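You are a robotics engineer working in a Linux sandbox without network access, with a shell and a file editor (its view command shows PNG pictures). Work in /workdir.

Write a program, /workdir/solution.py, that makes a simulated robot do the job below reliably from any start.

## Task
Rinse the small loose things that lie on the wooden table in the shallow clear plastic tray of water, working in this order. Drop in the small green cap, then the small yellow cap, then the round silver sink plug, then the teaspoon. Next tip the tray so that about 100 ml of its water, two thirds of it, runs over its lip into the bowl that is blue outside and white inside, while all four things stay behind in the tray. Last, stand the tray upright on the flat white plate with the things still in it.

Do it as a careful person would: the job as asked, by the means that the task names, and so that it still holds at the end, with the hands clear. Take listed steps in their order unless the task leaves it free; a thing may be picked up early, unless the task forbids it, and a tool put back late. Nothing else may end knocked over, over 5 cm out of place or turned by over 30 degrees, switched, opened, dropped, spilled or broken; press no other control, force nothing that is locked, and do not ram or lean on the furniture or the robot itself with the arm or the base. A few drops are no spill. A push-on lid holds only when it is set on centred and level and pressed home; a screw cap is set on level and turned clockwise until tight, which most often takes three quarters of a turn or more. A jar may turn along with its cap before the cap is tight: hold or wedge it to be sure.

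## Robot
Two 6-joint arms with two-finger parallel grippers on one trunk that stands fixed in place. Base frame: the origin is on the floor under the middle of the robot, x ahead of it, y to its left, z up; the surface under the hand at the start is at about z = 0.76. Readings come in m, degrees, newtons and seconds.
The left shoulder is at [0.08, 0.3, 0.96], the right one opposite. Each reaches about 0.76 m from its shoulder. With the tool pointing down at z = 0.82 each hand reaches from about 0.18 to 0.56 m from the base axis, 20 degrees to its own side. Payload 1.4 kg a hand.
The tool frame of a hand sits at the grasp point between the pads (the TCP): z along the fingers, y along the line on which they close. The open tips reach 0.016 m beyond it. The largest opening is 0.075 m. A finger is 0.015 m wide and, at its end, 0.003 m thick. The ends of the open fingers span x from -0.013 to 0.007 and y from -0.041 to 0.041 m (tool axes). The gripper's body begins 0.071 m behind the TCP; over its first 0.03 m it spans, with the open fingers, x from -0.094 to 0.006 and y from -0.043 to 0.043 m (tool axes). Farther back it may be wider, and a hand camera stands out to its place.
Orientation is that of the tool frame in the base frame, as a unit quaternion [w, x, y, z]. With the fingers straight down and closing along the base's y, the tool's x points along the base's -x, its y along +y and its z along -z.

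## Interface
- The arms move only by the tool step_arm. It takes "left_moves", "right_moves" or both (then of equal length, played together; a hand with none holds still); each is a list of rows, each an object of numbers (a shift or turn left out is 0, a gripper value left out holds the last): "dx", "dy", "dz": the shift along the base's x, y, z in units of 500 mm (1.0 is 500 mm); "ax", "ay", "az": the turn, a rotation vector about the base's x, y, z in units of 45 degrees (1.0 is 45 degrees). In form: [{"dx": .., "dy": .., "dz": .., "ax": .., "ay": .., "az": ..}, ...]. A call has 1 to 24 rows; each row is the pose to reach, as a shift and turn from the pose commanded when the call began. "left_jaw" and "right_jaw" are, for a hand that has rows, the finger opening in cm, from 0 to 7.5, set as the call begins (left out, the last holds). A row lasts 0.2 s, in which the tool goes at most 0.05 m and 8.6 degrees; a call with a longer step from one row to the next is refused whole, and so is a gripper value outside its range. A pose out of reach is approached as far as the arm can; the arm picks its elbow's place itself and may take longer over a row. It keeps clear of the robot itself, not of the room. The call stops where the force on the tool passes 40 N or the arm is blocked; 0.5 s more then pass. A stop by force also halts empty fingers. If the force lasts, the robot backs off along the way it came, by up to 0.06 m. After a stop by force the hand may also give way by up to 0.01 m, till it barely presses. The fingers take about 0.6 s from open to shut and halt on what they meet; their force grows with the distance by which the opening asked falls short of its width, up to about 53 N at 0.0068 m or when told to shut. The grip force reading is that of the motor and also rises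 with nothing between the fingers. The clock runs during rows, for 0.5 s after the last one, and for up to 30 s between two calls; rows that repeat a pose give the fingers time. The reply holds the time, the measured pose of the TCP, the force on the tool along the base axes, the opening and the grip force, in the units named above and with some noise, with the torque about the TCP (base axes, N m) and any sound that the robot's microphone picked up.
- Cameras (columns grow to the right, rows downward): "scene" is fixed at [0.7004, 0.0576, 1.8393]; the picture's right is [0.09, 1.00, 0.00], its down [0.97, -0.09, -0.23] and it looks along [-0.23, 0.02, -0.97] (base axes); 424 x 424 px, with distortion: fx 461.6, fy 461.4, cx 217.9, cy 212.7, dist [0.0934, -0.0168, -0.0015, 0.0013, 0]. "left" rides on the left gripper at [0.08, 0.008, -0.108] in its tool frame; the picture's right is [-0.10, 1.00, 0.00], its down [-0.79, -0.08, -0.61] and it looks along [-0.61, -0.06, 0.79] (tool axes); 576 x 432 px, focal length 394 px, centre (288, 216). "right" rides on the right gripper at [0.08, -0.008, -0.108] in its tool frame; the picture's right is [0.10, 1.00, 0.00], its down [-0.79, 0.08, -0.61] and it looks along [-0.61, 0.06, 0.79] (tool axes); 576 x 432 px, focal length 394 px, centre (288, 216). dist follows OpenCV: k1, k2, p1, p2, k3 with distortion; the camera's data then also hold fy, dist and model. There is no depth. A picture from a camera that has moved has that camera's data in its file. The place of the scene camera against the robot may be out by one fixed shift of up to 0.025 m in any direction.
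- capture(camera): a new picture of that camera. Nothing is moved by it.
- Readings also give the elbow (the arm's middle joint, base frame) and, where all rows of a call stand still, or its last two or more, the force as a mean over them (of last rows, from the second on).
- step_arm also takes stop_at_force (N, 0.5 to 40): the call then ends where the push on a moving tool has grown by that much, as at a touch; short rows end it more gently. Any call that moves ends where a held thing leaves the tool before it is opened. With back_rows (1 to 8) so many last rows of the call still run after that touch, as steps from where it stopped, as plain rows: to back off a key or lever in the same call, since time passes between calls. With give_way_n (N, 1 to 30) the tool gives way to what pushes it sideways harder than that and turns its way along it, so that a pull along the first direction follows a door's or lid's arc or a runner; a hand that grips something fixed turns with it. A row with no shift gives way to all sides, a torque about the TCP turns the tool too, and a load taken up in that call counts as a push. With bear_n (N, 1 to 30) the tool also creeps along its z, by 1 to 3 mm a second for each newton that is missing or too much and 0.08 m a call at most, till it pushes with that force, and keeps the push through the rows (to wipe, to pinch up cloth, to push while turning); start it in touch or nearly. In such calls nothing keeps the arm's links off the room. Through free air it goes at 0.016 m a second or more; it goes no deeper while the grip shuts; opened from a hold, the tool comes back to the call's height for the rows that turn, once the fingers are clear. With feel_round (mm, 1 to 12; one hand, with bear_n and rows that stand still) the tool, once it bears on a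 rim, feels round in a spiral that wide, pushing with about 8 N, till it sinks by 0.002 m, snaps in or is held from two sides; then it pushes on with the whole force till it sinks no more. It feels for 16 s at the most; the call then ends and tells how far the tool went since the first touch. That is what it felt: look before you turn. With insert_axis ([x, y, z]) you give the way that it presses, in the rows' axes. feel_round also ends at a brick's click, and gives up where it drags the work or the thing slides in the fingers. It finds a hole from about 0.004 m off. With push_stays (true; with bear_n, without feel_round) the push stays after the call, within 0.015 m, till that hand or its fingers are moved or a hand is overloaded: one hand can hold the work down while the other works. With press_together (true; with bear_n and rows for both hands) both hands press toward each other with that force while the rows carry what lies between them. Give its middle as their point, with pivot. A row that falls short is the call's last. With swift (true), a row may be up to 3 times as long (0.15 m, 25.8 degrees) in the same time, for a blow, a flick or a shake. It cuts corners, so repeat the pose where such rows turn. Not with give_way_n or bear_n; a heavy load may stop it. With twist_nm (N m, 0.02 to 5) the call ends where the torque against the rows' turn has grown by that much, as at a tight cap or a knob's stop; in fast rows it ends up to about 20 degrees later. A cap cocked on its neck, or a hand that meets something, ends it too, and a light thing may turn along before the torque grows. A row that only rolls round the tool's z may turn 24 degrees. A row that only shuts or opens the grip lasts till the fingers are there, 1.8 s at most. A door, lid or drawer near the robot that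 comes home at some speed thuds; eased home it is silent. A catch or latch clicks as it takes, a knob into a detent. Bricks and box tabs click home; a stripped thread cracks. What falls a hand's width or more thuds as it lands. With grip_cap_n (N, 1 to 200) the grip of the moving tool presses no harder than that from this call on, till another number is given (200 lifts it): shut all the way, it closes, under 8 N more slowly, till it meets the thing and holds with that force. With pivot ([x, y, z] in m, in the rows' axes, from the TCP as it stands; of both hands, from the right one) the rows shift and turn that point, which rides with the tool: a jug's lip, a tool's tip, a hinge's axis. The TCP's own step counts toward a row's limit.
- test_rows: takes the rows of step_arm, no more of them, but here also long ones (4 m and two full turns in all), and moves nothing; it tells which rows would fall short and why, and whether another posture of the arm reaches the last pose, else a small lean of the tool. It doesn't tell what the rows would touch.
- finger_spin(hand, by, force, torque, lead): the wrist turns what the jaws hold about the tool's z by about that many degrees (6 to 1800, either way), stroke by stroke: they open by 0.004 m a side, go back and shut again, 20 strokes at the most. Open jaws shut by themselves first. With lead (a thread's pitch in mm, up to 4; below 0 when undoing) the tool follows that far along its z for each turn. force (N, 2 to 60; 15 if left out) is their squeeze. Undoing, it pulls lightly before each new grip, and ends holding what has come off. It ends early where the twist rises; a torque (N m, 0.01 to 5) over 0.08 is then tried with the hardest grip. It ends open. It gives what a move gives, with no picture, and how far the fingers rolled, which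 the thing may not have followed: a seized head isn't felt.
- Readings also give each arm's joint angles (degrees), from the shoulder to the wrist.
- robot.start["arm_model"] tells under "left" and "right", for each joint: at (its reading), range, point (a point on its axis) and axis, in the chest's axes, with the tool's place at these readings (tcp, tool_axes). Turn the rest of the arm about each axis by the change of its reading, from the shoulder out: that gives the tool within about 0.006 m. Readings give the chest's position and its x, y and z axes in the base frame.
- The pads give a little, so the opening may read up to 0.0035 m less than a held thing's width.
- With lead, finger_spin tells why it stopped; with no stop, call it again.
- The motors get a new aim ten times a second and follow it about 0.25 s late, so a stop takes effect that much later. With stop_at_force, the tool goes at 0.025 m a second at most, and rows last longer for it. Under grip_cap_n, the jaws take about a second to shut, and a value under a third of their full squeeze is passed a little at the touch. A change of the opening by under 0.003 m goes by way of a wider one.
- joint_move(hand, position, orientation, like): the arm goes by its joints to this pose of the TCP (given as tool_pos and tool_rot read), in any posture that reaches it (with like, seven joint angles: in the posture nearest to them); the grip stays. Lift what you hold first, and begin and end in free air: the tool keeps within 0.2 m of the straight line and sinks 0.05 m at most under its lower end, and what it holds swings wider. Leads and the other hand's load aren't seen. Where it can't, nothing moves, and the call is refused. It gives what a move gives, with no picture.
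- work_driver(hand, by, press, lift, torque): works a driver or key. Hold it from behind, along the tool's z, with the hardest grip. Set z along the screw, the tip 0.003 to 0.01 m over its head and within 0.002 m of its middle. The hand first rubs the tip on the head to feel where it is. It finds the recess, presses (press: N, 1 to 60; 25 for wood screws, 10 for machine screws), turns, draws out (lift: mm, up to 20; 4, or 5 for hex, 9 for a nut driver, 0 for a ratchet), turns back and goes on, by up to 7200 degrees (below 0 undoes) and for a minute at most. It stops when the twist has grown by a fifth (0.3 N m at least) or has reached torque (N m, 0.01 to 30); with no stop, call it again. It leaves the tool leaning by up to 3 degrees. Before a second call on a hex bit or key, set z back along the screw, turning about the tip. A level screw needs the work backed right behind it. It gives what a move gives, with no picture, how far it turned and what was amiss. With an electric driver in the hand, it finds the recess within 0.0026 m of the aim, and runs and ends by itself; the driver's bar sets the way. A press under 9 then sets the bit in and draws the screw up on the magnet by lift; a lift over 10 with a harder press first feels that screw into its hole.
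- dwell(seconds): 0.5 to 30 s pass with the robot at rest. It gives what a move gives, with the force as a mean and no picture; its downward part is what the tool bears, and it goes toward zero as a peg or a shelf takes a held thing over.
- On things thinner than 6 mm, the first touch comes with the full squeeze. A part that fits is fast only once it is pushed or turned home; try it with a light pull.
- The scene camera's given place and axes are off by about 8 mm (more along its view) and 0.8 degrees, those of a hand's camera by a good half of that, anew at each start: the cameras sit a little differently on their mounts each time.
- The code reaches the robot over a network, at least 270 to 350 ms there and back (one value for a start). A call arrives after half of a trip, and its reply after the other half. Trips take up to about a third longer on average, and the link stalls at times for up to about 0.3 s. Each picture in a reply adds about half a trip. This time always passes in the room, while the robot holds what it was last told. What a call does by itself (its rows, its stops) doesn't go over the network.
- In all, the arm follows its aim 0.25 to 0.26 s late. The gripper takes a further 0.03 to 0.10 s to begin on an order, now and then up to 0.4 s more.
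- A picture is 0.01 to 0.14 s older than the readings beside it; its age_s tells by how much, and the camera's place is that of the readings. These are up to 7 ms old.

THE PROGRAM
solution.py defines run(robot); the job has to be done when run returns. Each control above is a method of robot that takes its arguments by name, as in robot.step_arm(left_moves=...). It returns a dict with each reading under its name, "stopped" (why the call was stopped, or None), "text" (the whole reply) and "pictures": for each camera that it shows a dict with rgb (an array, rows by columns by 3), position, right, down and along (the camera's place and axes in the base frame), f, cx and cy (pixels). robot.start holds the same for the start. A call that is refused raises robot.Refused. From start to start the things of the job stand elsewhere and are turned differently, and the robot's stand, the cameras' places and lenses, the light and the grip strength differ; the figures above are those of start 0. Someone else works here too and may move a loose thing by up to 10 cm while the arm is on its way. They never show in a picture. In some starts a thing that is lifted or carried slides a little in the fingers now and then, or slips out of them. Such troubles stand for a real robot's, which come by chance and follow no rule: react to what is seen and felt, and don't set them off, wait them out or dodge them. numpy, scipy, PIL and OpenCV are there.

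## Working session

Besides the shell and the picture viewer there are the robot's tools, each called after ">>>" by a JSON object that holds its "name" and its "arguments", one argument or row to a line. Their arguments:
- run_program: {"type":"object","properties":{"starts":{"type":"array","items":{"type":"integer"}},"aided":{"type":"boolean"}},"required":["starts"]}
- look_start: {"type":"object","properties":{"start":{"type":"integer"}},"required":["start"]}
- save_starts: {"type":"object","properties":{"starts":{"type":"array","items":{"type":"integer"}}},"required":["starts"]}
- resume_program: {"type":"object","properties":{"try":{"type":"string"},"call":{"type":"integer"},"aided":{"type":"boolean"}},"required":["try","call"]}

Start 0 reads:
t: 0.0
left_tool_pos: [0.3989, 0.2985, 0.8855]
left_tool_rot: [0.005, 0.006, 1.0, 0.0]
left_wrist_force: [0.7, -0.3, -0.6]
left_torque: [0.01, -0.02, -0.01]
left_opening: 0.0749
left_grasp_force: 0.0
left_joint angles: [0.3, 26.7, 0.0, 93.1, 59.7, 90.0, -0.4]
left_elbow: [0.1979, 0.2991, 1.1958]
right_tool_pos: [0.3941, -0.3004, 0.8841]
right_tool_rot: [-0.006, -0.003, 1.0, -0.003]
right_wrist_force: [0.4, -0.1, 0.5]
right_torque: [-0.02, 0.0, 0.0]
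right_opening: 0.0749
right_grasp_force: 0.1
right_joint angles: [0.1, 26.8, 0.0, 93.4, 60.5, 90.4, -0.3]
right_elbow: [0.1989, -0.3, 1.1962]
chest position: [-0.0001, -0.0001, 0.9601]
chest axes: [[1.0, 0.0, 0.0], [0.0, 1.0, 0.0], [0.0, 0.0, 1.0]]
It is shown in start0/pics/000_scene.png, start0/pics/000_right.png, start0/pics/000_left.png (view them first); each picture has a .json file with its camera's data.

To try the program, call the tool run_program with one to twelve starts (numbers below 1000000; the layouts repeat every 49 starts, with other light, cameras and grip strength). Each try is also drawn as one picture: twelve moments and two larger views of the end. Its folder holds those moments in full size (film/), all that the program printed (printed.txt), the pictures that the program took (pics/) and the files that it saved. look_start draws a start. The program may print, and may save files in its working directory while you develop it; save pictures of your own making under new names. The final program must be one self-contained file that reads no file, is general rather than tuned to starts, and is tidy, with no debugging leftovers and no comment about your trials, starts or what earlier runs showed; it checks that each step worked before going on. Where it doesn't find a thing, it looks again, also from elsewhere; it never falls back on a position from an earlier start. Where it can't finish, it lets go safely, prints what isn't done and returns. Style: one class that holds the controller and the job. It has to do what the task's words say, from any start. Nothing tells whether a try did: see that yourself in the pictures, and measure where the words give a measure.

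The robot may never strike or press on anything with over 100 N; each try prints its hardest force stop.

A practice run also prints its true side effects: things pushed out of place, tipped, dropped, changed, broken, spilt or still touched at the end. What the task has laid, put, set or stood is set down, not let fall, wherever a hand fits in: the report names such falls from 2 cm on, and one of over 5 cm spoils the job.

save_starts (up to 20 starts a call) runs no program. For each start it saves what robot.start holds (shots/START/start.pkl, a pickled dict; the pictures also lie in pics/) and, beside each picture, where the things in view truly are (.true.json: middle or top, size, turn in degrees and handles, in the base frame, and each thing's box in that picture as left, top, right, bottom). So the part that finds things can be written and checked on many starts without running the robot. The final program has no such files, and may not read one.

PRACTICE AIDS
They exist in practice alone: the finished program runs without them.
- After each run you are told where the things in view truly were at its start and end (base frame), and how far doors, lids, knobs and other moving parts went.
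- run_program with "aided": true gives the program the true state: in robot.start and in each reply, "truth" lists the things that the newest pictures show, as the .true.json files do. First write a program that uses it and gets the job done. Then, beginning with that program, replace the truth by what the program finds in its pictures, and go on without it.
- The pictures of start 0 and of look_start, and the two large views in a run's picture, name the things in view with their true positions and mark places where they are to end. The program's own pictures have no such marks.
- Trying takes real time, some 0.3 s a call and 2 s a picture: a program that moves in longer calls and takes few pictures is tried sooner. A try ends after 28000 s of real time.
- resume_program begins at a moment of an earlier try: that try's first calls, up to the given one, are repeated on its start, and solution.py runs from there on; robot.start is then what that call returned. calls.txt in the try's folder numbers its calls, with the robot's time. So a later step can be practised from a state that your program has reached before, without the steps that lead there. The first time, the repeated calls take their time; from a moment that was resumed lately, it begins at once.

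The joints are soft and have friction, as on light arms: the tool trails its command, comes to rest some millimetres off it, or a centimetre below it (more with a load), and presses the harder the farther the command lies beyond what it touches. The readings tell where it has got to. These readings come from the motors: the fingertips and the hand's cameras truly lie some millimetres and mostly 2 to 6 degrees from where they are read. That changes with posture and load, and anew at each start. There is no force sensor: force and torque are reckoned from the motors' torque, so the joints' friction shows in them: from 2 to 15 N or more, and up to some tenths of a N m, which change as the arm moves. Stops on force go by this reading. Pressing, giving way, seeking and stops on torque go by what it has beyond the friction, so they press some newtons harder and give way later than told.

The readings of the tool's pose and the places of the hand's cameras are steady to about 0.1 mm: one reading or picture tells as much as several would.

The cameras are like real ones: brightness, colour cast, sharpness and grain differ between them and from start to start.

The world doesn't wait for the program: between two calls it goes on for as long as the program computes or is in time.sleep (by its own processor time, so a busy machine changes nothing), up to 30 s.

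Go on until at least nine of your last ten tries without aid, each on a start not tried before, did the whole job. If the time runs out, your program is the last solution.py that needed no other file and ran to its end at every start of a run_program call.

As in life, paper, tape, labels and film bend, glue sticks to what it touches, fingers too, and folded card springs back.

```bash
cd /workdir; ls -laR . | head -50; nproc; free -g; python3 -c "import cv2, numpy, scipy; print(cv2.__version__, numpy.__version__, scipy.__version__)"; cat start0/pics/*.json
```

```text
.:
total 16
drwxr-xr-x  4 agent agent 4096 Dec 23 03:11 .
drwxr-xr-x 22 root  root  4096 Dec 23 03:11 ..
drwxr-xr-x  2 agent agent 4096 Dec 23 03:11 pics
drwxr-xr-x  3 agent agent 4096 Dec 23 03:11 start0

./pics:
total 8
drwxr-xr-x 2 agent agent 4096 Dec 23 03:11 .
drwxr-xr-x 4 agent agent 4096 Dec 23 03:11 ..

./start0:
total 12
drwxr-xr-x 3 agent agent 4096 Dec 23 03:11 .
drwxr-xr-x 4 agent agent 4096 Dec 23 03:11 ..
drwxr-xr-x 2 agent agent 4096 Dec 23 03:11 pics

./start0/pics:
total 928
drwxr-xr-x 2 agent agent   4096 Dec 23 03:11 .
drwxr-xr-x 3 agent agent   4096 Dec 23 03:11 ..
-rw-r--r-- 1 agent agent    197 Jan  1  1970 000_left.json
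-rw-r--r-- 1 agent agent 303775 Jan  1  1970 000_left.png
-rw-r--r-- 1 agent agent    198 Jan  1  1970 000_right.json
-rw-r--r-- 1 agent agent 355597 Jan  1  1970 000_right.png
-rw-r--r-- 1 agent agent    276 Jan  1  1970 000_scene.json
-rw-r--r-- 1 agent agent 266099 Jan  1  1970 000_scene.png
2
               total        used        free      shared  buff/cache   available
Mem:               3           0           3           0           0           3
Swap:              0           0           0
4.12.0 2.3.5 1.16.1
{"position": [0.318, 0.3068, 0.9914], "right": [0.1111, 0.9938, 0.001], "down": [0.7797, -0.0879, 0.6199], "along": [0.6161, -0.0681, -0.7847], "f": 394.0, "cx": 288.0, "cy": 216.0, "age_s": 0.085}{"position": [0.3159, -0.3084, 0.9934], "right": [-0.103, 0.9947, -0.0062], "down": [0.7935, 0.0859, 0.6025], "along": [0.5999, 0.0572, -0.798], "f": 394.0, "cx": 288.0, "cy": 216.0, "age_s": 0.085}{"position": [0.7004, 0.0576, 1.8393], "right": [0.0929, 0.9957, 0.0], "down": [0.9679, -0.0903, -0.2345], "along": [-0.2335, 0.0218, -0.9721], "f": 461.6, "cx": 217.9, "cy": 212.7, "fy": 461.4, "dist": [0.0934, -0.0168, -0.0015, 0.0013, 0], "model": "radial", "age_s": 0.099}
```

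View /workdir/start0/pics/000_scene.png

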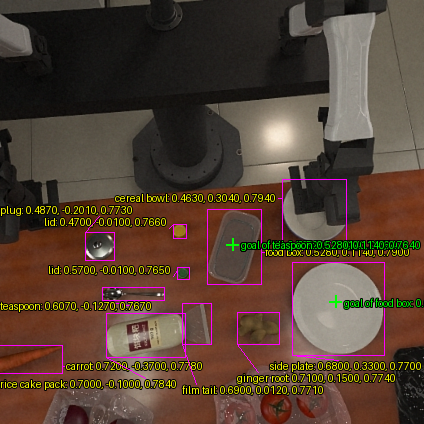

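View /workdir/start0/pics/000_right.png

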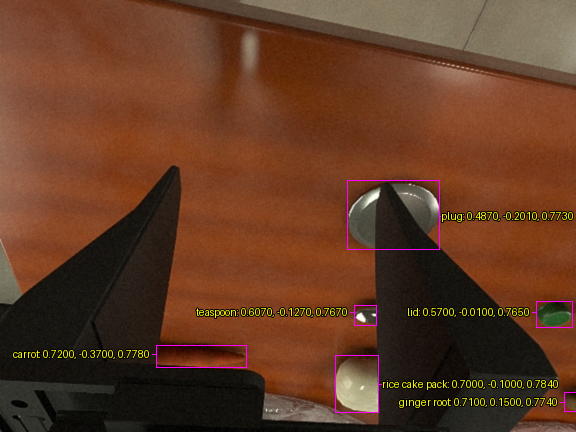

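View /workdir/start0/pics/000_left.png

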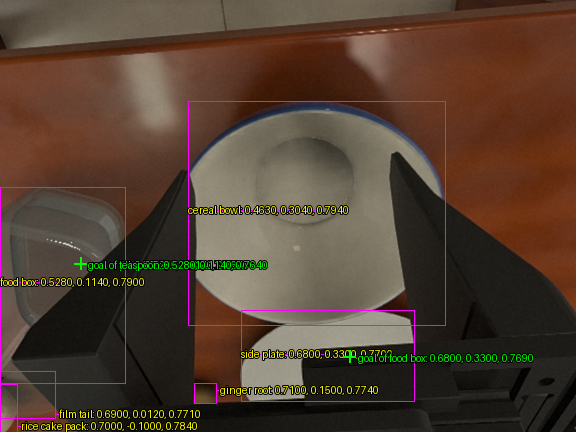

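>>> {"name": "save_starts", "arguments": {
  "starts": [0,1,2,3,4,5,6,7,8,9,10,11,12,13,14,15,16,17,18,19]
}}

```text
shots/0: start.pkl, pics/000_scene.true.json, pics/000_right.true.json, pics/000_left.true.json
shots/1: start.pkl, pics/000_scene.true.json, pics/000_right.true.json, pics/000_left.true.json
shots/2: start.pkl, pics/000_scene.true.json, pics/000_right.true.json, pics/000_left.true.json
shots/3: start.pkl, pics/000_scene.true.json, pics/000_right.true.json, pics/000_left.true.json
shots/4: start.pkl, pics/000_scene.true.json, pics/000_right.true.json, pics/000_left.true.json
shots/5: start.pkl, pics/000_scene.true.json, pics/000_right.true.json, pics/000_left.true.json
shots/6: start.pkl, pics/000_scene.true.json, pics/000_right.true.json, pics/000_left.true.json
shots/7: start.pkl, pics/000_scene.true.json, pics/000_right.true.json, pics/000_left.true.json
shots/8: start.pkl, pics/000_scene.true.json, pics/000_right.true.json, pics/000_left.true.json
shots/9: start.pkl, pics/000_scene.true.json, pics/000_right.true.json, pics/000_left.true.json
shots/10: start.pkl, pics/000_scene.true.json, pics/000_right.true.json, pics/000_left.true.json
shots/11: start.pkl, pics/000_scene.true.json, pics/000_right.true.json, pics/000_left.true.json
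shots/12: start.pkl, pics/000_scene.true.json, pics/000_right.true.json, pics/000_left.true.json
shots/13: start.pkl, pics/000_scene.true.json, pics/000_right.true.json, pics/000_left.true.json
shots/14: start.pkl, pics/000_scene.true.json, pics/000_right.true.json, pics/000_left.true.json
shots/15: start.pkl, pics/000_scene.true.json, pics/000_right.true.json, pics/000_left.true.json
shots/16: start.pkl, pics/000_scene.true.json, pics/000_right.true.json, pics/000_left.true.json
shots/17: start.pkl, pics/000_scene.true.json, pics/000_right.true.json, pics/000_left.true.json
shots/18: start.pkl, pics/000_scene.true.json, pics/000_right.true.json, pics/000_left.true.json
shots/19: start.pkl, pics/000_scene.true.json, pics/000_right.true.json, pics/000_left.true.json
```

```bash
cd /workdir; ls -R shots | head -40; cat shots/0/pics/*scene.true.json; python3 -c "
import pickle
d=pickle.load(open('shots/0/start.pkl','rb'))
for k,v in d.items():
    if k=='pictures':
        for c,p in v.items(): print(c,{a:(b if a!='rgb' else b.shape) for a,b in p.items()})
    else: print(k,':',v)
"
```

```text
shots:
0
1
10
11
12
13
14
15
16
17
18
19
2
3
4
5
6
7
8
9

shots/0:
pics
start.pkl

shots/0/pics:
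000_left.json
000_left.png
000_left.true.json
000_right.json
000_right.png
000_right.true.json
000_scene.json
000_scene.png
000_scene.true.json

shots/1:
pics
start.pkl
{"time_s": 0.0, "things": [{"name": "lid", "centre": [0.57, -0.01, 0.765], "size": [0.027, 0.027, 0.011], "yaw": -180.0, "tilt": 0, "foot_top_z": [0.76, 0.771], "box": [177, 267, 189, 279]}, {"name": "food box", "top": [0.528, 0.114, 0.764], "size": [0.13, 0.058], "yaw": -22.0}, {"name": "lid", "centre": [0.47, -0.01, 0.766], "size": [0.032, 0.032, 0.013], "yaw": -180.0, "tilt": 0, "foot_top_z": [0.76, 0.773], "box": [173, 224, 186, 238]}, {"name": "plug", "centre": [0.487, -0.201, 0.773], "size": [0.068, 0.068, 0.027], "yaw": 62.0, "tilt": 0, "foot_top_z": [0.76, 0.787], "handles": [[0.487, -0.201, 0.782]], "box": [85, 232, 114, 260]}, {"name": "teaspoon", "centre": [0.607, -0.127, 0.767], "size": [0.14, 0.029, 0.014], "yaw": -96.0, "tilt": 0, "foot_top_z": [0.76, 0.774], "handles": [[0.609, -0.108, 0.767]], "box": [102, 287, 164, 300]}, {"name": "food box", "centre": [0.528, 0.114, 0.79], "size": [0.162, 0.09, 0.061], "yaw": -22.0, "tilt": 0, "foot_top_z": [0.76, 0.821], "box": [207, 209, 261, 284]}, {"name": "cereal bowl", "centre": [0.463, 0.304, 0.794], "size": [0.15, 0.148, 0.068], "yaw": -158.0, "tilt": 0, "foot_top_z": [0.76, 0.828], "box": [282, 179, 346, 242]}, {"name": "side plate", "centre": [0.68, 0.33, 0.77], "size": [0.2, 0.197, 0.02], "yaw": -180.0, "tilt": 0, "foot_top_z": [0.76, 0.78], "box": [292, 262, 384, 355]}, {"name": "carrot", "centre": [0.72, -0.37, 0.778], "size": [0.169, 0.034, 0.035], "yaw": -80.0, "tilt": 0, "foot_top_z": [0.76, 0.795], "box": [-2, 345, 62, 373]}, {"name": "ginger root", "centre": [0.71, 0.15, 0.774], "size": [0.093, 0.066, 0.028], "yaw": -110.0, "tilt": 0, "foot_top_z":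 [0.76, 0.788], "box": [237, 312, 279, 344]}, {"name": "rice cake pack", "centre": [0.7, -0.1, 0.784], "size": [0.074, 0.17, 0.047], "yaw": -175.0, "tilt": 0, "foot_top_z": [0.76, 0.807], "box": [106, 313, 185, 357]}, {"name": "film tail", "centre": [0.69, 0.012, 0.771], "moves": "turns", "axis": [-1.0, -0.09, 0.0], "pivot": [0.693, -0.016, 0.783], "now": -0.0, "shut_open": [0.0, -110.0], "box": [182, 303, 211, 344]}]}stopped : None
text : t: 0.0
left_tool_pos: [0.3989, 0.2985, 0.8855]
left_tool_rot: [0.005, 0.006, 1.0, 0.0]
left_wrist_force: [0.7, -0.3, -0.6]
left_torque: [0.01, -0.02, -0.01]
left_opening: 0.0749
left_grasp_force: 0.0
left_joint angles: [0.3, 26.7, 0.0, 93.1, 59.7, 90.0, -0.4]
left_elbow: [0.1979, 0.2991, 1.1958]
right_tool_pos: [0.3941, -0.3004, 0.8841]
right_tool_rot: [-0.006, -0.003, 1.0, -0.003]
right_wrist_force: [0.4, -0.1, 0.5]
right_torque: [-0.02, 0.0, 0.0]
right_opening: 0.0749
right_grasp_force: 0.1
right_joint angles: [0.1, 26.8, 0.0, 93.4, 60.5, 90.4, -0.3]
right_elbow: [0.1989, -0.3, 1.1962]
chest position: [-0.0001, -0.0001, 0.9601]
chest axes: [[1.0, 0.0, 0.0], [0.0, 1.0, 0.0], [0.0, 0.0, 1.0]]
t : 0.0
left_tool_pos : [0.3989, 0.2985, 0.8855]
left_tool_rot : [0.005, 0.006, 1.0, 0.0]
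left_wrist_force : [0.7, -0.3, -0.6]
left_torque : [0.01, -0.02, -0.01]
left_opening : 0.0749
left_grasp_force : 0.0
left_joint angles : [0.3, 26.7, 0.0, 93.1, 59.7, 90.0, -0.4]
left_elbow : [0.1979, 0.2991, 1.1958]
right_tool_pos : [0.3941, -0.3004, 0.8841]
right_tool_rot : [-0.006, -0.003, 1.0, -0.003]
right_wrist_force : [0.4, -0.1, 0.5]
right_torque : [-0.02, 0.0, 0.0]
right_opening : 0.0749
right_grasp_force : 0.1
right_joint angles : [0.1, 26.8, 0.0, 93.4, 60.5, 90.4, -0.3]
right_elbow : [0.1989, -0.3, 1.1962]
chest position : [-0.0001, -0.0001, 0.9601]
chest axes : [[1.0, 0.0, 0.0], [0.0, 1.0, 0.0], [0.0, 0.0, 1.0]]
scene {'position': array([0.7004, 0.0576, 1.8393]), 'right': array([0.0929, 0.9957, 0.    ]), 'down': array([ 0.9679, -0.0903, -0.2345]), 'along': array([-0.2335,  0.0218, -0.9721]), 'f': 461.6, 'cx': 217.9, 'cy': 212.7, 'fy': 461.4, 'dist': array([ 0.0934, -0.0168, -0.0015,  0.0013,  0.    ]), 'model': 'radial', 'age_s': 0.099, 'rgb': (424, 424, 3)}
right {'position': array([ 0.3159, -0.3084,  0.9934]), 'right': array([-0.103 ,  0.9947, -0.0062]), 'down': array([0.7935, 0.0859, 0.6025]), 'along': array([ 0.5999,  0.0572, -0.798 ]), 'f': 394.0, 'cx': 288.0, 'cy': 216.0, 'age_s': 0.085, 'rgb': (432, 576, 3)}
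left {'position': array([0.318 , 0.3068, 0.9914]), 'right': array([0.1111, 0.9938, 0.001 ]), 'down': array([ 0.7797, -0.0879,  0.6199]), 'along': array([ 0.6161, -0.0681, -0.7847]), 'f': 394.0, 'cx': 288.0, 'cy': 216.0, 'age_s': 0.085, 'rgb': (432, 576, 3)}
arm_model : {'left': {'at': [0.34, 26.67, 0.0, 93.13, 59.69, 90.04, -0.36], 'range': [[-148.0, 173.0], [-88.0, 118.0], [0.0, 0.0], [2.0, 175.0], [-88.0, 88.0], [2.0, 178.0], [-118.0, 118.0]], 'point': [[0.06, 0.3, -0.0409], [0.08, 0.2999, 0.0], [0.08, 0.2999, 0.0], [0.1985, 0.2992, 0.2359], [0.4409, 0.2977, 0.1662], [0.4811, 0.2975, 0.0926], [0.4419, 0.2978, 0.0569]], 'axis': [[0.0, 0.0, -1.0], [0.006, 1.0, 0.0], [0.0, 0.0, 0.0], [0.006, 1.0, 0.0], [0.006, 1.0, 0.0], [0.9999, -0.006, 0.0089], [-0.0089, -0.0007, 1.0]], 'slides': [False, False, False, False, False, False, False], 'tcp': [0.399, 0.2984, -0.0744], 'tool_axes': [[-0.9999, 0.0122, -0.0089], [0.0122, 0.9999, 0.0008], [0.0089, 0.0007, -1.0]]}, 'right': {'at': [0.12, 26.85, 0.0, 93.4, 60.46, 90.36, -0.25], 'range': [[-148.0, 173.0], [-88.0, 118.0], [0.0, 0.0], [2.0, 175.0], [-88.0, 88.0], [2.0, 178.0], [-118.0, 118.0]], 'point': [[0.06, -0.3, -0.0409], [0.08, -0.2999, 0.0], [0.08, -0.2999, 0.0], [0.1992, -0.2997, 0.2355], [0.4411, -0.2992, 0.164], [0.4797, -0.2991, 0.0895], [0.4397, -0.2994, 0.0547]], 'axis': [[0.0, 0.0, 1.0], [-0.0022, 1.0, 0.0], [0.0, 0.0, 0.0], [-0.0022, 1.0, 0.0], [-0.0022, 1.0, 0.0], [-0.9999, -0.0022, 0.0124], [-0.0124, -0.0063, -0.9999]], 'slides': [False, False, False, False, False, False, False], 'tcp': [0.3941, -0.3005, -0.0758], 'tool_axes': [[-0.9999, -0.0065, 0.0124], [-0.0066, 1.0, -0.0062], [-0.0124, -0.0063, -0.9999]]}}
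```

>>> {"name": "save_starts", "arguments": {
  "starts": [20,21,22,23,24,25,26,27,28,29,30,31,32,33,34,35,36,37,38,39]
}}

```text
shots/20: start.pkl, pics/000_scene.true.json, pics/000_right.true.json, pics/000_left.true.json
shots/21: start.pkl, pics/000_scene.true.json, pics/000_right.true.json, pics/000_left.true.json
shots/22: start.pkl, pics/000_scene.true.json, pics/000_right.true.json, pics/000_left.true.json
shots/23: start.pkl, pics/000_scene.true.json, pics/000_right.true.json, pics/000_left.true.json
shots/24: start.pkl, pics/000_scene.true.json, pics/000_right.true.json, pics/000_left.true.json
shots/25: start.pkl, pics/000_scene.true.json, pics/000_right.true.json, pics/000_left.true.json
shots/26: start.pkl, pics/000_scene.true.json, pics/000_right.true.json, pics/000_left.true.json
shots/27: start.pkl, pics/000_scene.true.json, pics/000_right.true.json, pics/000_left.true.json
shots/28: start.pkl, pics/000_scene.true.json, pics/000_right.true.json, pics/000_left.true.json
shots/29: start.pkl, pics/000_scene.true.json, pics/000_right.true.json, pics/000_left.true.json
shots/30: start.pkl, pics/000_scene.true.json, pics/000_right.true.json, pics/000_left.true.json
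shots/31: start.pkl, pics/000_scene.true.json, pics/000_right.true.json, pics/000_left.true.json
shots/32: start.pkl, pics/000_scene.true.json, pics/000_right.true.json, pics/000_left.true.json
shots/33: start.pkl, pics/000_scene.true.json, pics/000_right.true.json, pics/000_left.true.json
shots/34: start.pkl, pics/000_scene.true.json, pics/000_right.true.json, pics/000_left.true.json
shots/35: start.pkl, pics/000_scene.true.json, pics/000_right.true.json, pics/000_left.true.json
shots/36: start.pkl, pics/000_scene.true.json, pics/000_right.true.json, pics/000_left.true.json
shots/37: start.pkl, pics/000_scene.true.json, pics/000_right.true.json, pics/000_left.true.json
shots/38: start.pkl, pics/000_scene.true.json, pics/000_right.true.json, pics/000_left.true.json
shots/39: start.pkl, pics/000_scene.true.json, pics/000_right.true.json, pics/000_left.true.json
```

```bash
cd /workdir; mkdir -p dev; cat > dev/mont.py <<'E'
import sys,cv2,numpy as np,pickle
def mont(ims,cols):
    h=max(i.shape[0] for i in ims);w=max(i.shape[1] for i in ims)
    rows=(len(ims)+cols-1)//cols
    M=np.zeros((rows*h,cols*w,3),np.uint8)
    for k,i in enumerate(ims):
        if i.ndim==2: i=np.dstack([i]*3)
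        M[k//cols*h:k//cols*h+i.shape[0],k%cols*w:k%cols*w+i.shape[1]]=i
    return M
E
python3 -c "
import sys; sys.path.insert(0,'dev')
from mont import *
ims=[]
for s in range(12):
    d=pickle.load(open(f'shots/{s}/start.pkl','rb'))
    im=d['pictures']['scene']['rgb'][:,:,::-1].copy()
    cv2.putText(im,str(s),(5,20),0,0.7,(0,255,255),2)
    ims.append(im)
cv2.imwrite('dev/m.png',mont(ims,4))
"
python3 -c "
import json,pickle
for s in range(20):
    t=json.load(open(f'shots/{s}/pics/000_scene.true.json'))['things']
    d=pickle.load(open(f'shots/{s}/start.pkl','rb'))
    p=d['pictures']['scene']
    print(s,p['position'],p['along'],p['f'],p['rgb'].shape,d['left_tool_pos'],d['right_tool_pos'],d['chest position'])
    for x in t:
        if 'centre' in x and 'size' in x: print('   ',x['name'],x['centre'],x['size'],x['yaw'],x['tilt'])
" | head -150
```

```text
0 [0.7004 0.0576 1.8393] [-0.2335  0.0218 -0.9721] 461.6 (424, 424, 3) [0.3989, 0.2985, 0.8855] [0.3941, -0.3004, 0.8841] [-0.0001, -0.0001, 0.9601]
    lid [0.57, -0.01, 0.765] [0.027, 0.027, 0.011] -180.0 0
    lid [0.47, -0.01, 0.766] [0.032, 0.032, 0.013] -180.0 0
    plug [0.487, -0.201, 0.773] [0.068, 0.068, 0.027] 62.0 0
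    teaspoon [0.607, -0.127, 0.767] [0.14, 0.029, 0.014] -96.0 0
    food box [0.528, 0.114, 0.79] [0.162, 0.09, 0.061] -22.0 0
    cereal bowl [0.463, 0.304, 0.794] [0.15, 0.148, 0.068] -158.0 0
    side plate [0.68, 0.33, 0.77] [0.2, 0.197, 0.02] -180.0 0
    carrot [0.72, -0.37, 0.778] [0.169, 0.034, 0.035] -80.0 0
    ginger root [0.71, 0.15, 0.774] [0.093, 0.066, 0.028] -110.0 0
    rice cake pack [0.7, -0.1, 0.784] [0.074, 0.17, 0.047] -175.0 0
1 [ 0.8527 -0.1393  1.7861] [-0.3432  0.2037 -0.9169] 407.5 (424, 424, 3) [0.397, 0.3006, 0.8858] [0.3979, -0.3017, 0.8846] [-0.0001, 0.0001, 0.9601]
    lid [0.62, -0.06, 0.765] [0.027, 0.027, 0.011] -180.0 0
    lid [0.52, -0.06, 0.766] [0.032, 0.032, 0.013] -180.0 0
    plug [0.506, -0.212, 0.773] [0.068, 0.068, 0.027] 104.0 0
    teaspoon [0.59, -0.25, 0.767] [0.14, 0.029, 0.014] 90.0 0
    food box [0.571, 0.05, 0.79] [0.162, 0.09, 0.061] 161.0 0
    cereal bowl [0.496, 0.256, 0.794] [0.15, 0.148, 0.068] -143.0 0
    side plate [0.73, 0.28, 0.77] [0.2, 0.197, 0.02] -180.0 0
    rice cake pack [0.75, -0.15, 0.784] [0.074, 0.17, 0.047] -175.0 0
    carrot [0.77, -0.42, 0.778] [0.169, 0.034, 0.035] -80.0 0
    ginger root [0.76, 0.1, 0.774] [0.093, 0.066, 0.028] -110.0 0
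2 [ 0.8515 -0.1391  1.8004] [-0.3128  0.1872 -0.9312] 422.2 (424, 424, 3) [0.3987, 0.301, 0.8852] [0.3965, -0.2997, 0.8842] [0.0, -0.0001, 0.96]
    lid [0.67, -0.11, 0.765] [0.027, 0.027, 0.011] -180.0 0
    lid [0.57, -0.11, 0.766] [0.032, 0.032, 0.013] -180.0 0
    plug [0.506, -0.214, 0.773] [0.068, 0.068, 0.027] -62.0 0
    teaspoon [0.669, -0.274, 0.767] [0.14, 0.029, 0.014] -35.0 0
    food box [0.533, 0.027, 0.79] [0.162, 0.09, 0.061] 10.0 0
    cereal bowl [0.557, 0.224, 0.794] [0.15, 0.148, 0.068] -16.0 0
    side plate [0.78, 0.23, 0.77] [0.2, 0.197, 0.02] -180.0 0
    rice cake pack [0.8, -0.2, 0.784] [0.074, 0.17, 0.047] -175.0 0
3 [0.4419 0.012  1.8301] [ 0.0287 -0.0273 -0.9992] 401.4 (424, 424, 3) [0.3968, 0.2992, 0.8847] [0.3978, -0.2968, 0.8835] [0.0002, 0.0, 0.9599]
    lid [0.62, -0.11, 0.765] [0.027, 0.027, 0.011] -180.0 0
    lid [0.52, -0.11, 0.766] [0.032, 0.032, 0.013] -180.0 0
    plug [0.531, -0.335, 0.773] [0.068, 0.068, 0.027] -77.0 0
    teaspoon [0.622, -0.275, 0.767] [0.14, 0.029, 0.014] 78.0 0
    food box [0.521, 0.083, 0.79] [0.162, 0.09, 0.061] -97.0 0
    cereal bowl [0.49, 0.295, 0.794] [0.15, 0.148, 0.068] -169.0 0
    side plate [0.73, 0.23, 0.77] [0.2, 0.197, 0.02] -180.0 0
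    rice cake pack [0.75, -0.2, 0.784] [0.074, 0.17, 0.047] -175.0 0
    cucumber [0.72, 0.555, 0.783] [0.235, 0.046, 0.047] -88.0 0
    carrot [0.77, -0.47, 0.778] [0.169, 0.034, 0.035] -80.0 0
4 [0.4955 0.3221 2.1676] [ 0.0212 -0.2149 -0.9764] 572.2 (424, 424, 3) [0.3943, 0.2974, 0.8884] [0.3968, -0.2968, 0.884] [-0.0, -0.0, 0.9601]
    lid [0.62, -0.06, 0.765] [0.027, 0.027, 0.011] -180.0 0
    lid [0.52, -0.06, 0.766] [0.032, 0.032, 0.013] -180.0 0
    plug [0.494, -0.28, 0.773] [0.068, 0.068, 0.027] -141.0 0
    teaspoon [0.641, -0.165, 0.767] [0.14, 0.029, 0.014] -88.0 0
    food box [0.5, 0.109, 0.79] [0.162, 0.09, 0.061] -107.0 0
    cereal bowl [0.48, 0.339, 0.794] [0.15, 0.148, 0.068] 84.0 0
    side plate [0.73, 0.28, 0.77] [0.2, 0.197, 0.02] -180.0 0
    rice cake pack [0.75, -0.15, 0.784] [0.074, 0.17, 0.047] -175.0 0
    carrot [0.77, -0.42, 0.778] [0.169, 0.034, 0.035] -80.0 0
    ginger root [0.76, 0.1, 0.774] [0.093, 0.066, 0.028] -110.0 0
5 [ 0.4698 -0.1193  1.8241] [ 0.0316  0.0673 -0.9972] 417.0 (424, 424, 3) [0.3978, 0.2998, 0.8849] [0.3978, -0.2974, 0.8841] [-0.0, -0.0, 0.9601]
    lid [0.62, -0.16, 0.765] [0.027, 0.027, 0.011] -180.0 0
    lid [0.52, -0.16, 0.766] [0.032, 0.032, 0.013] -180.0 0
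    plug [0.5, -0.31, 0.773] [0.068, 0.068, 0.027] 28.0 0
    teaspoon [0.647, -0.325, 0.767] [0.14, 0.029, 0.014] 107.0 0
    food box [0.508, -0.024, 0.79] [0.162, 0.09, 0.061] 99.0 0
    cereal bowl [0.525, 0.256, 0.794] [0.15, 0.148, 0.068] -87.0 0
    side plate [0.73, 0.18, 0.77] [0.2, 0.197, 0.02] -180.0 0
    rice cake pack [0.75, -0.25, 0.784] [0.074, 0.17, 0.047] -175.0 0
    cucumber [0.72, 0.505, 0.783] [0.235, 0.046, 0.047] -88.0 0
6 [ 0.6086 -0.034   1.8231] [-0.1707  0.0464 -0.9842] 438.6 (424, 424, 3) [0.3941, 0.303, 0.8898] [0.3968, -0.3025, 0.8842] [-0.0, -0.0, 0.96]
    lid [0.57, -0.11, 0.765] [0.027, 0.027, 0.011] -180.0 0
    lid [0.47, -0.11, 0.766] [0.032, 0.032, 0.013] -180.0 0
    plug [0.518, -0.288, 0.773] [0.068, 0.068, 0.027] -53.0 0
    teaspoon [0.628, -0.172, 0.767] [0.14, 0.029, 0.014] -90.0 0
    food box [0.535, 0.011, 0.79] [0.162, 0.09, 0.061] -11.0 0
    cereal bowl [0.476, 0.233, 0.794] [0.15, 0.148, 0.068] 171.0 0
    side plate [0.68, 0.23, 0.77] [0.2, 0.197, 0.02] -180.0 0
    rice cake pack [0.7, -0.2, 0.784] [0.074, 0.17, 0.047] -175.0 0
    cucumber [0.67, 0.555, 0.783] [0.235, 0.046, 0.047] -88.0 0
    carrot [0.72, -0.47, 0.778] [0.169, 0.034, 0.035] -80.0 0
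    ginger root [0.71, 0.05, 0.774] [0.093, 0.066, 0.028] -110.0 0
7 [ 0.553  -0.0799  1.8441] [-0.0483  0.0812 -0.9955] 386.7 (424, 424, 3) [0.3975, 0.2994, 0.8857] [0.3989, -0.2994, 0.8848] [-0.0002, -0.0, 0.9599]
    lid [0.62, -0.06, 0.765] [0.027, 0.027, 0.011] -180.0 0
    lid [0.52, -0.06, 0.766] [0.032, 0.032, 0.013] -180.0 0
    plug [0.511, -0.276, 0.773] [0.068, 0.068, 0.027] 136.0 0
    teaspoon [0.669, -0.207, 0.767] [0.14, 0.029, 0.014] -86.0 0
    food box [0.506, 0.072, 0.79] [0.162, 0.09, 0.061] -78.0 0
    cereal bowl [0.532, 0.323, 0.794] [0.15, 0.148, 0.068] 91.0 0
    side plate [0.73, 0.28, 0.77] [0.2, 0.197, 0.02] -180.0 0
    rice cake pack [0.75, -0.15, 0.784] [0.074, 0.17, 0.047] -175.0 0
    carrot [0.77, -0.42, 0.778] [0.169, 0.034, 0.035] -80.0 0
    ginger root [0.76, 0.1, 0.774] [0.093, 0.066, 0.028] -110.0 0
8 [ 0.4259 -0.1357  1.7942] [ 0.1417  0.1738 -0.9745] 427.6 (424, 424, 3) [0.3976, 0.3027, 0.8855] [0.3977, -0.3, 0.8845] [-0.0001, -0.0001, 0.9602]
    lid [0.67, -0.11, 0.765] [0.027, 0.027, 0.011] -180.0 0
    lid [0.57, -0.11, 0.766] [0.032, 0.032, 0.013] -180.0 0
    plug [0.616, -0.253, 0.773] [0.068, 0.068, 0.027] 180.0 0
    teaspoon [0.715, -0.22, 0.767] [0.14, 0.029, 0.014] 92.0 0
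    food box [0.554, 0.01, 0.79] [0.162, 0.09, 0.061] -18.0 0
    cereal bowl [0.551, 0.247, 0.794] [0.15, 0.148, 0.068] 45.0 0
    side plate [0.78, 0.23, 0.77] [0.2, 0.197, 0.02] -180.0 0
    rice cake pack [0.8, -0.2, 0.784] [0.074, 0.17, 0.047] -175.0 0
9 [0.8266 0.1854 1.8389] [-0.2964 -0.0811 -0.9516] 417.0 (424, 424, 3) [0.3973, 0.2971, 0.8851] [0.3983, -0.2974, 0.8846] [-0.0001, 0.0, 0.9602]
    lid [0.62, 0.04, 0.765] [0.027, 0.027, 0.011] -180.0 0
    lid [0.52, 0.04, 0.766] [0.032, 0.032, 0.013] -180.0 0
    plug [0.486, -0.203, 0.773] [0.068, 0.068, 0.027] -58.0 0
    teaspoon [0.612, -0.12, 0.767] [0.14, 0.029, 0.014] 99.0 0
    food box [0.498, 0.218, 0.79] [0.162, 0.09, 0.061] 178.0 0
    cereal bowl [0.484, 0.382, 0.794] [0.15, 0.148, 0.068] -174.0 0
    side plate [0.73, 0.38, 0.77] [0.2, 0.197, 0.02] -180.0 0
    ginger root [0.76, 0.2, 0.774] [0.093, 0.066, 0.028] -110.0 0
    carrot [0.77, -0.32, 0.778] [0.169, 0.034, 0.035] -80.0 0
    rice cake pack [0.75, -0.05, 0.784] [0.074, 0.17, 0.047] -175.0 0
10 [0.3109 0.1118 1.8093] [ 0.2306 -0.1065 -0.9672] 431.6 (424, 424, 3) [0.3988, 0.302, 0.8853] [0.3964, -0.2998, 0.8843] [0.0003, 0.0001, 0.9602]
    lid [0.67, -0.11, 0.765] [0.027, 0.027, 0.011] -180.0 0
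    lid [0.57, -0.11, 0.766] [0.032, 0.032, 0.013] -180.0 0
    plug [0.516, -0.212, 0.773] [0.068, 0.068, 0.027] -50.0 0
    teaspoon [0.674, -0.293, 0.767] [0.14, 0.029, 0.014] -97.0 0
    food box [0.552, 0.081, 0.79] [0.162, 0.09, 0.061] 171.0 0
    cereal bowl [0.578, 0.276, 0.794] [0.15, 0.148, 0.068] -102.0 0
    side plate [0.78, 0.23, 0.77] [0.2, 0.197, 0.02] -180.0 0
    rice cake pack [0.8, -0.2, 0.784] [0.074, 0.17, 0.047] -175.0 0
11 [ 0.4982 -0.0471  1.8309] [-0.0136  0.0923 -0.9956] 471.1 (424, 424, 3) [0.3968, 0.3005, 0.8854] [0.396, -0.298, 0.8839] [-0.0001, 0.0001, 0.96]
    lid [0.62, -0.06, 0.765] [0.027, 0.027, 0.011] -180.0 0
    lid [0.52, -0.06, 0.766] [0.032, 0.032, 0.013] -180.0 0
    plug [0.49, -0.233, 0.773] [0.068, 0.068, 0.027] -111.0 0
    teaspoon [0.614, -0.011, 0.767] [0.14, 0.029, 0.014] 177.0 0
    food box [0.523, 0.114, 0.79] [0.162, 0.09, 0.061] -17.0 0
    cereal bowl [0.496, 0.321, 0.794] [0.15, 0.148, 0.068] 124.0 0
    side plate [0.73, 0.28, 0.77] [0.2, 0.197, 0.02] -180.0 0
    rice cake pack [0.75, -0.15, 0.784] [0.074, 0.17, 0.047] -175.0 0
    carrot [0.77, -0.42, 0.778] [0.169, 0.034, 0.035] -80.0 0
    ginger root [0.76, 0.1, 0.774] [0.093, 0.066, 0.028] -110.0 0
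12 [0.5184 0.1581 1.8464] [-0.0209 -0.1099 -0.9937] 447.7 (424, 424, 3) [0.3976, 0.2978, 0.8859] [0.3989, -0.2972, 0.8843] [-0.0, 0.0002, 0.9598]
    lid [0.62, -0.06, 0.765] [0.027, 0.027, 0.011] -180.0 0
    lid [0.52, -0.06, 0.766] [0.032, 0.032, 0.013] -180.0 0
    plug [0.491, -0.203, 0.773] [0.068, 0.068, 0.027] 51.0 0
    teaspoon [0.616, -0.203, 0.767] [0.14, 0.029, 0.014] 137.0 0
    food box [0.539, 0.098, 0.79] [0.162, 0.09, 0.061] 15.0 0
    cereal bowl [0.49, 0.28, 0.794] [0.15, 0.148, 0.068] -97.0 0
    side plate [0.73, 0.28, 0.77] [0.2, 0.197, 0.02] -180.0 0
    rice cake pack [0.75, -0.15, 0.784] [0.074, 0.17, 0.047] -175.0 0
    carrot [0.77, -0.42, 0.778] [0.169, 0.034, 0.035] -80.0 0
    ginger root [0.76, 0.1, 0.774] [0.093, 0.066, 0.028] -110.0 0
13 [ 0.2879 -0.0474  1.822 ] [ 0.1778  0.0667 -0.9818] 456.5 (424, 424, 3) [0.3974, 0.3018, 0.8856] [0.3969, -0.3027, 0.8847] [0.0, -0.0001, 0.9599]
    lid [0.57, -0.11, 0.765] [0.027, 0.027, 0.011] -180.0 0
    lid [0.47, -0.11, 0.766] [0.032, 0.032, 0.013] -180.0 0
    plug [0.441, -0.183, 0.773] [0.068, 0.068, 0.027] -104.0 0
    teaspoon [0.567, -0.256, 0.767] [0.14, 0.029, 0.014] 124.0 0
    food box [0.533, 0.029, 0.79] [0.162, 0.09, 0.061] 33.0 0
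    cereal bowl [0.488, 0.246, 0.794] [0.15, 0.148, 0.068] -178.0 0
    side plate [0.68, 0.23, 0.77] [0.2, 0.197, 0.02] -180.0 0
    rice cake pack [0.7, -0.2, 0.784] [0.074, 0.17, 0.047] -175.0 0
    cucumber [0.67, 0.555, 0.783] [0.235, 0.046, 0.047] -88.0 0
    carrot [0.72, -0.47, 0.778] [0.169, 0.034, 0.035] -80.0 0
    ginger root [0.71, 0.05, 0.774] [0.093, 0.066, 0.028] -110.0 0
    carrot [0.74, 0.59, 0.776] [0.167, 0.033, 0.032] -86.0 0
```

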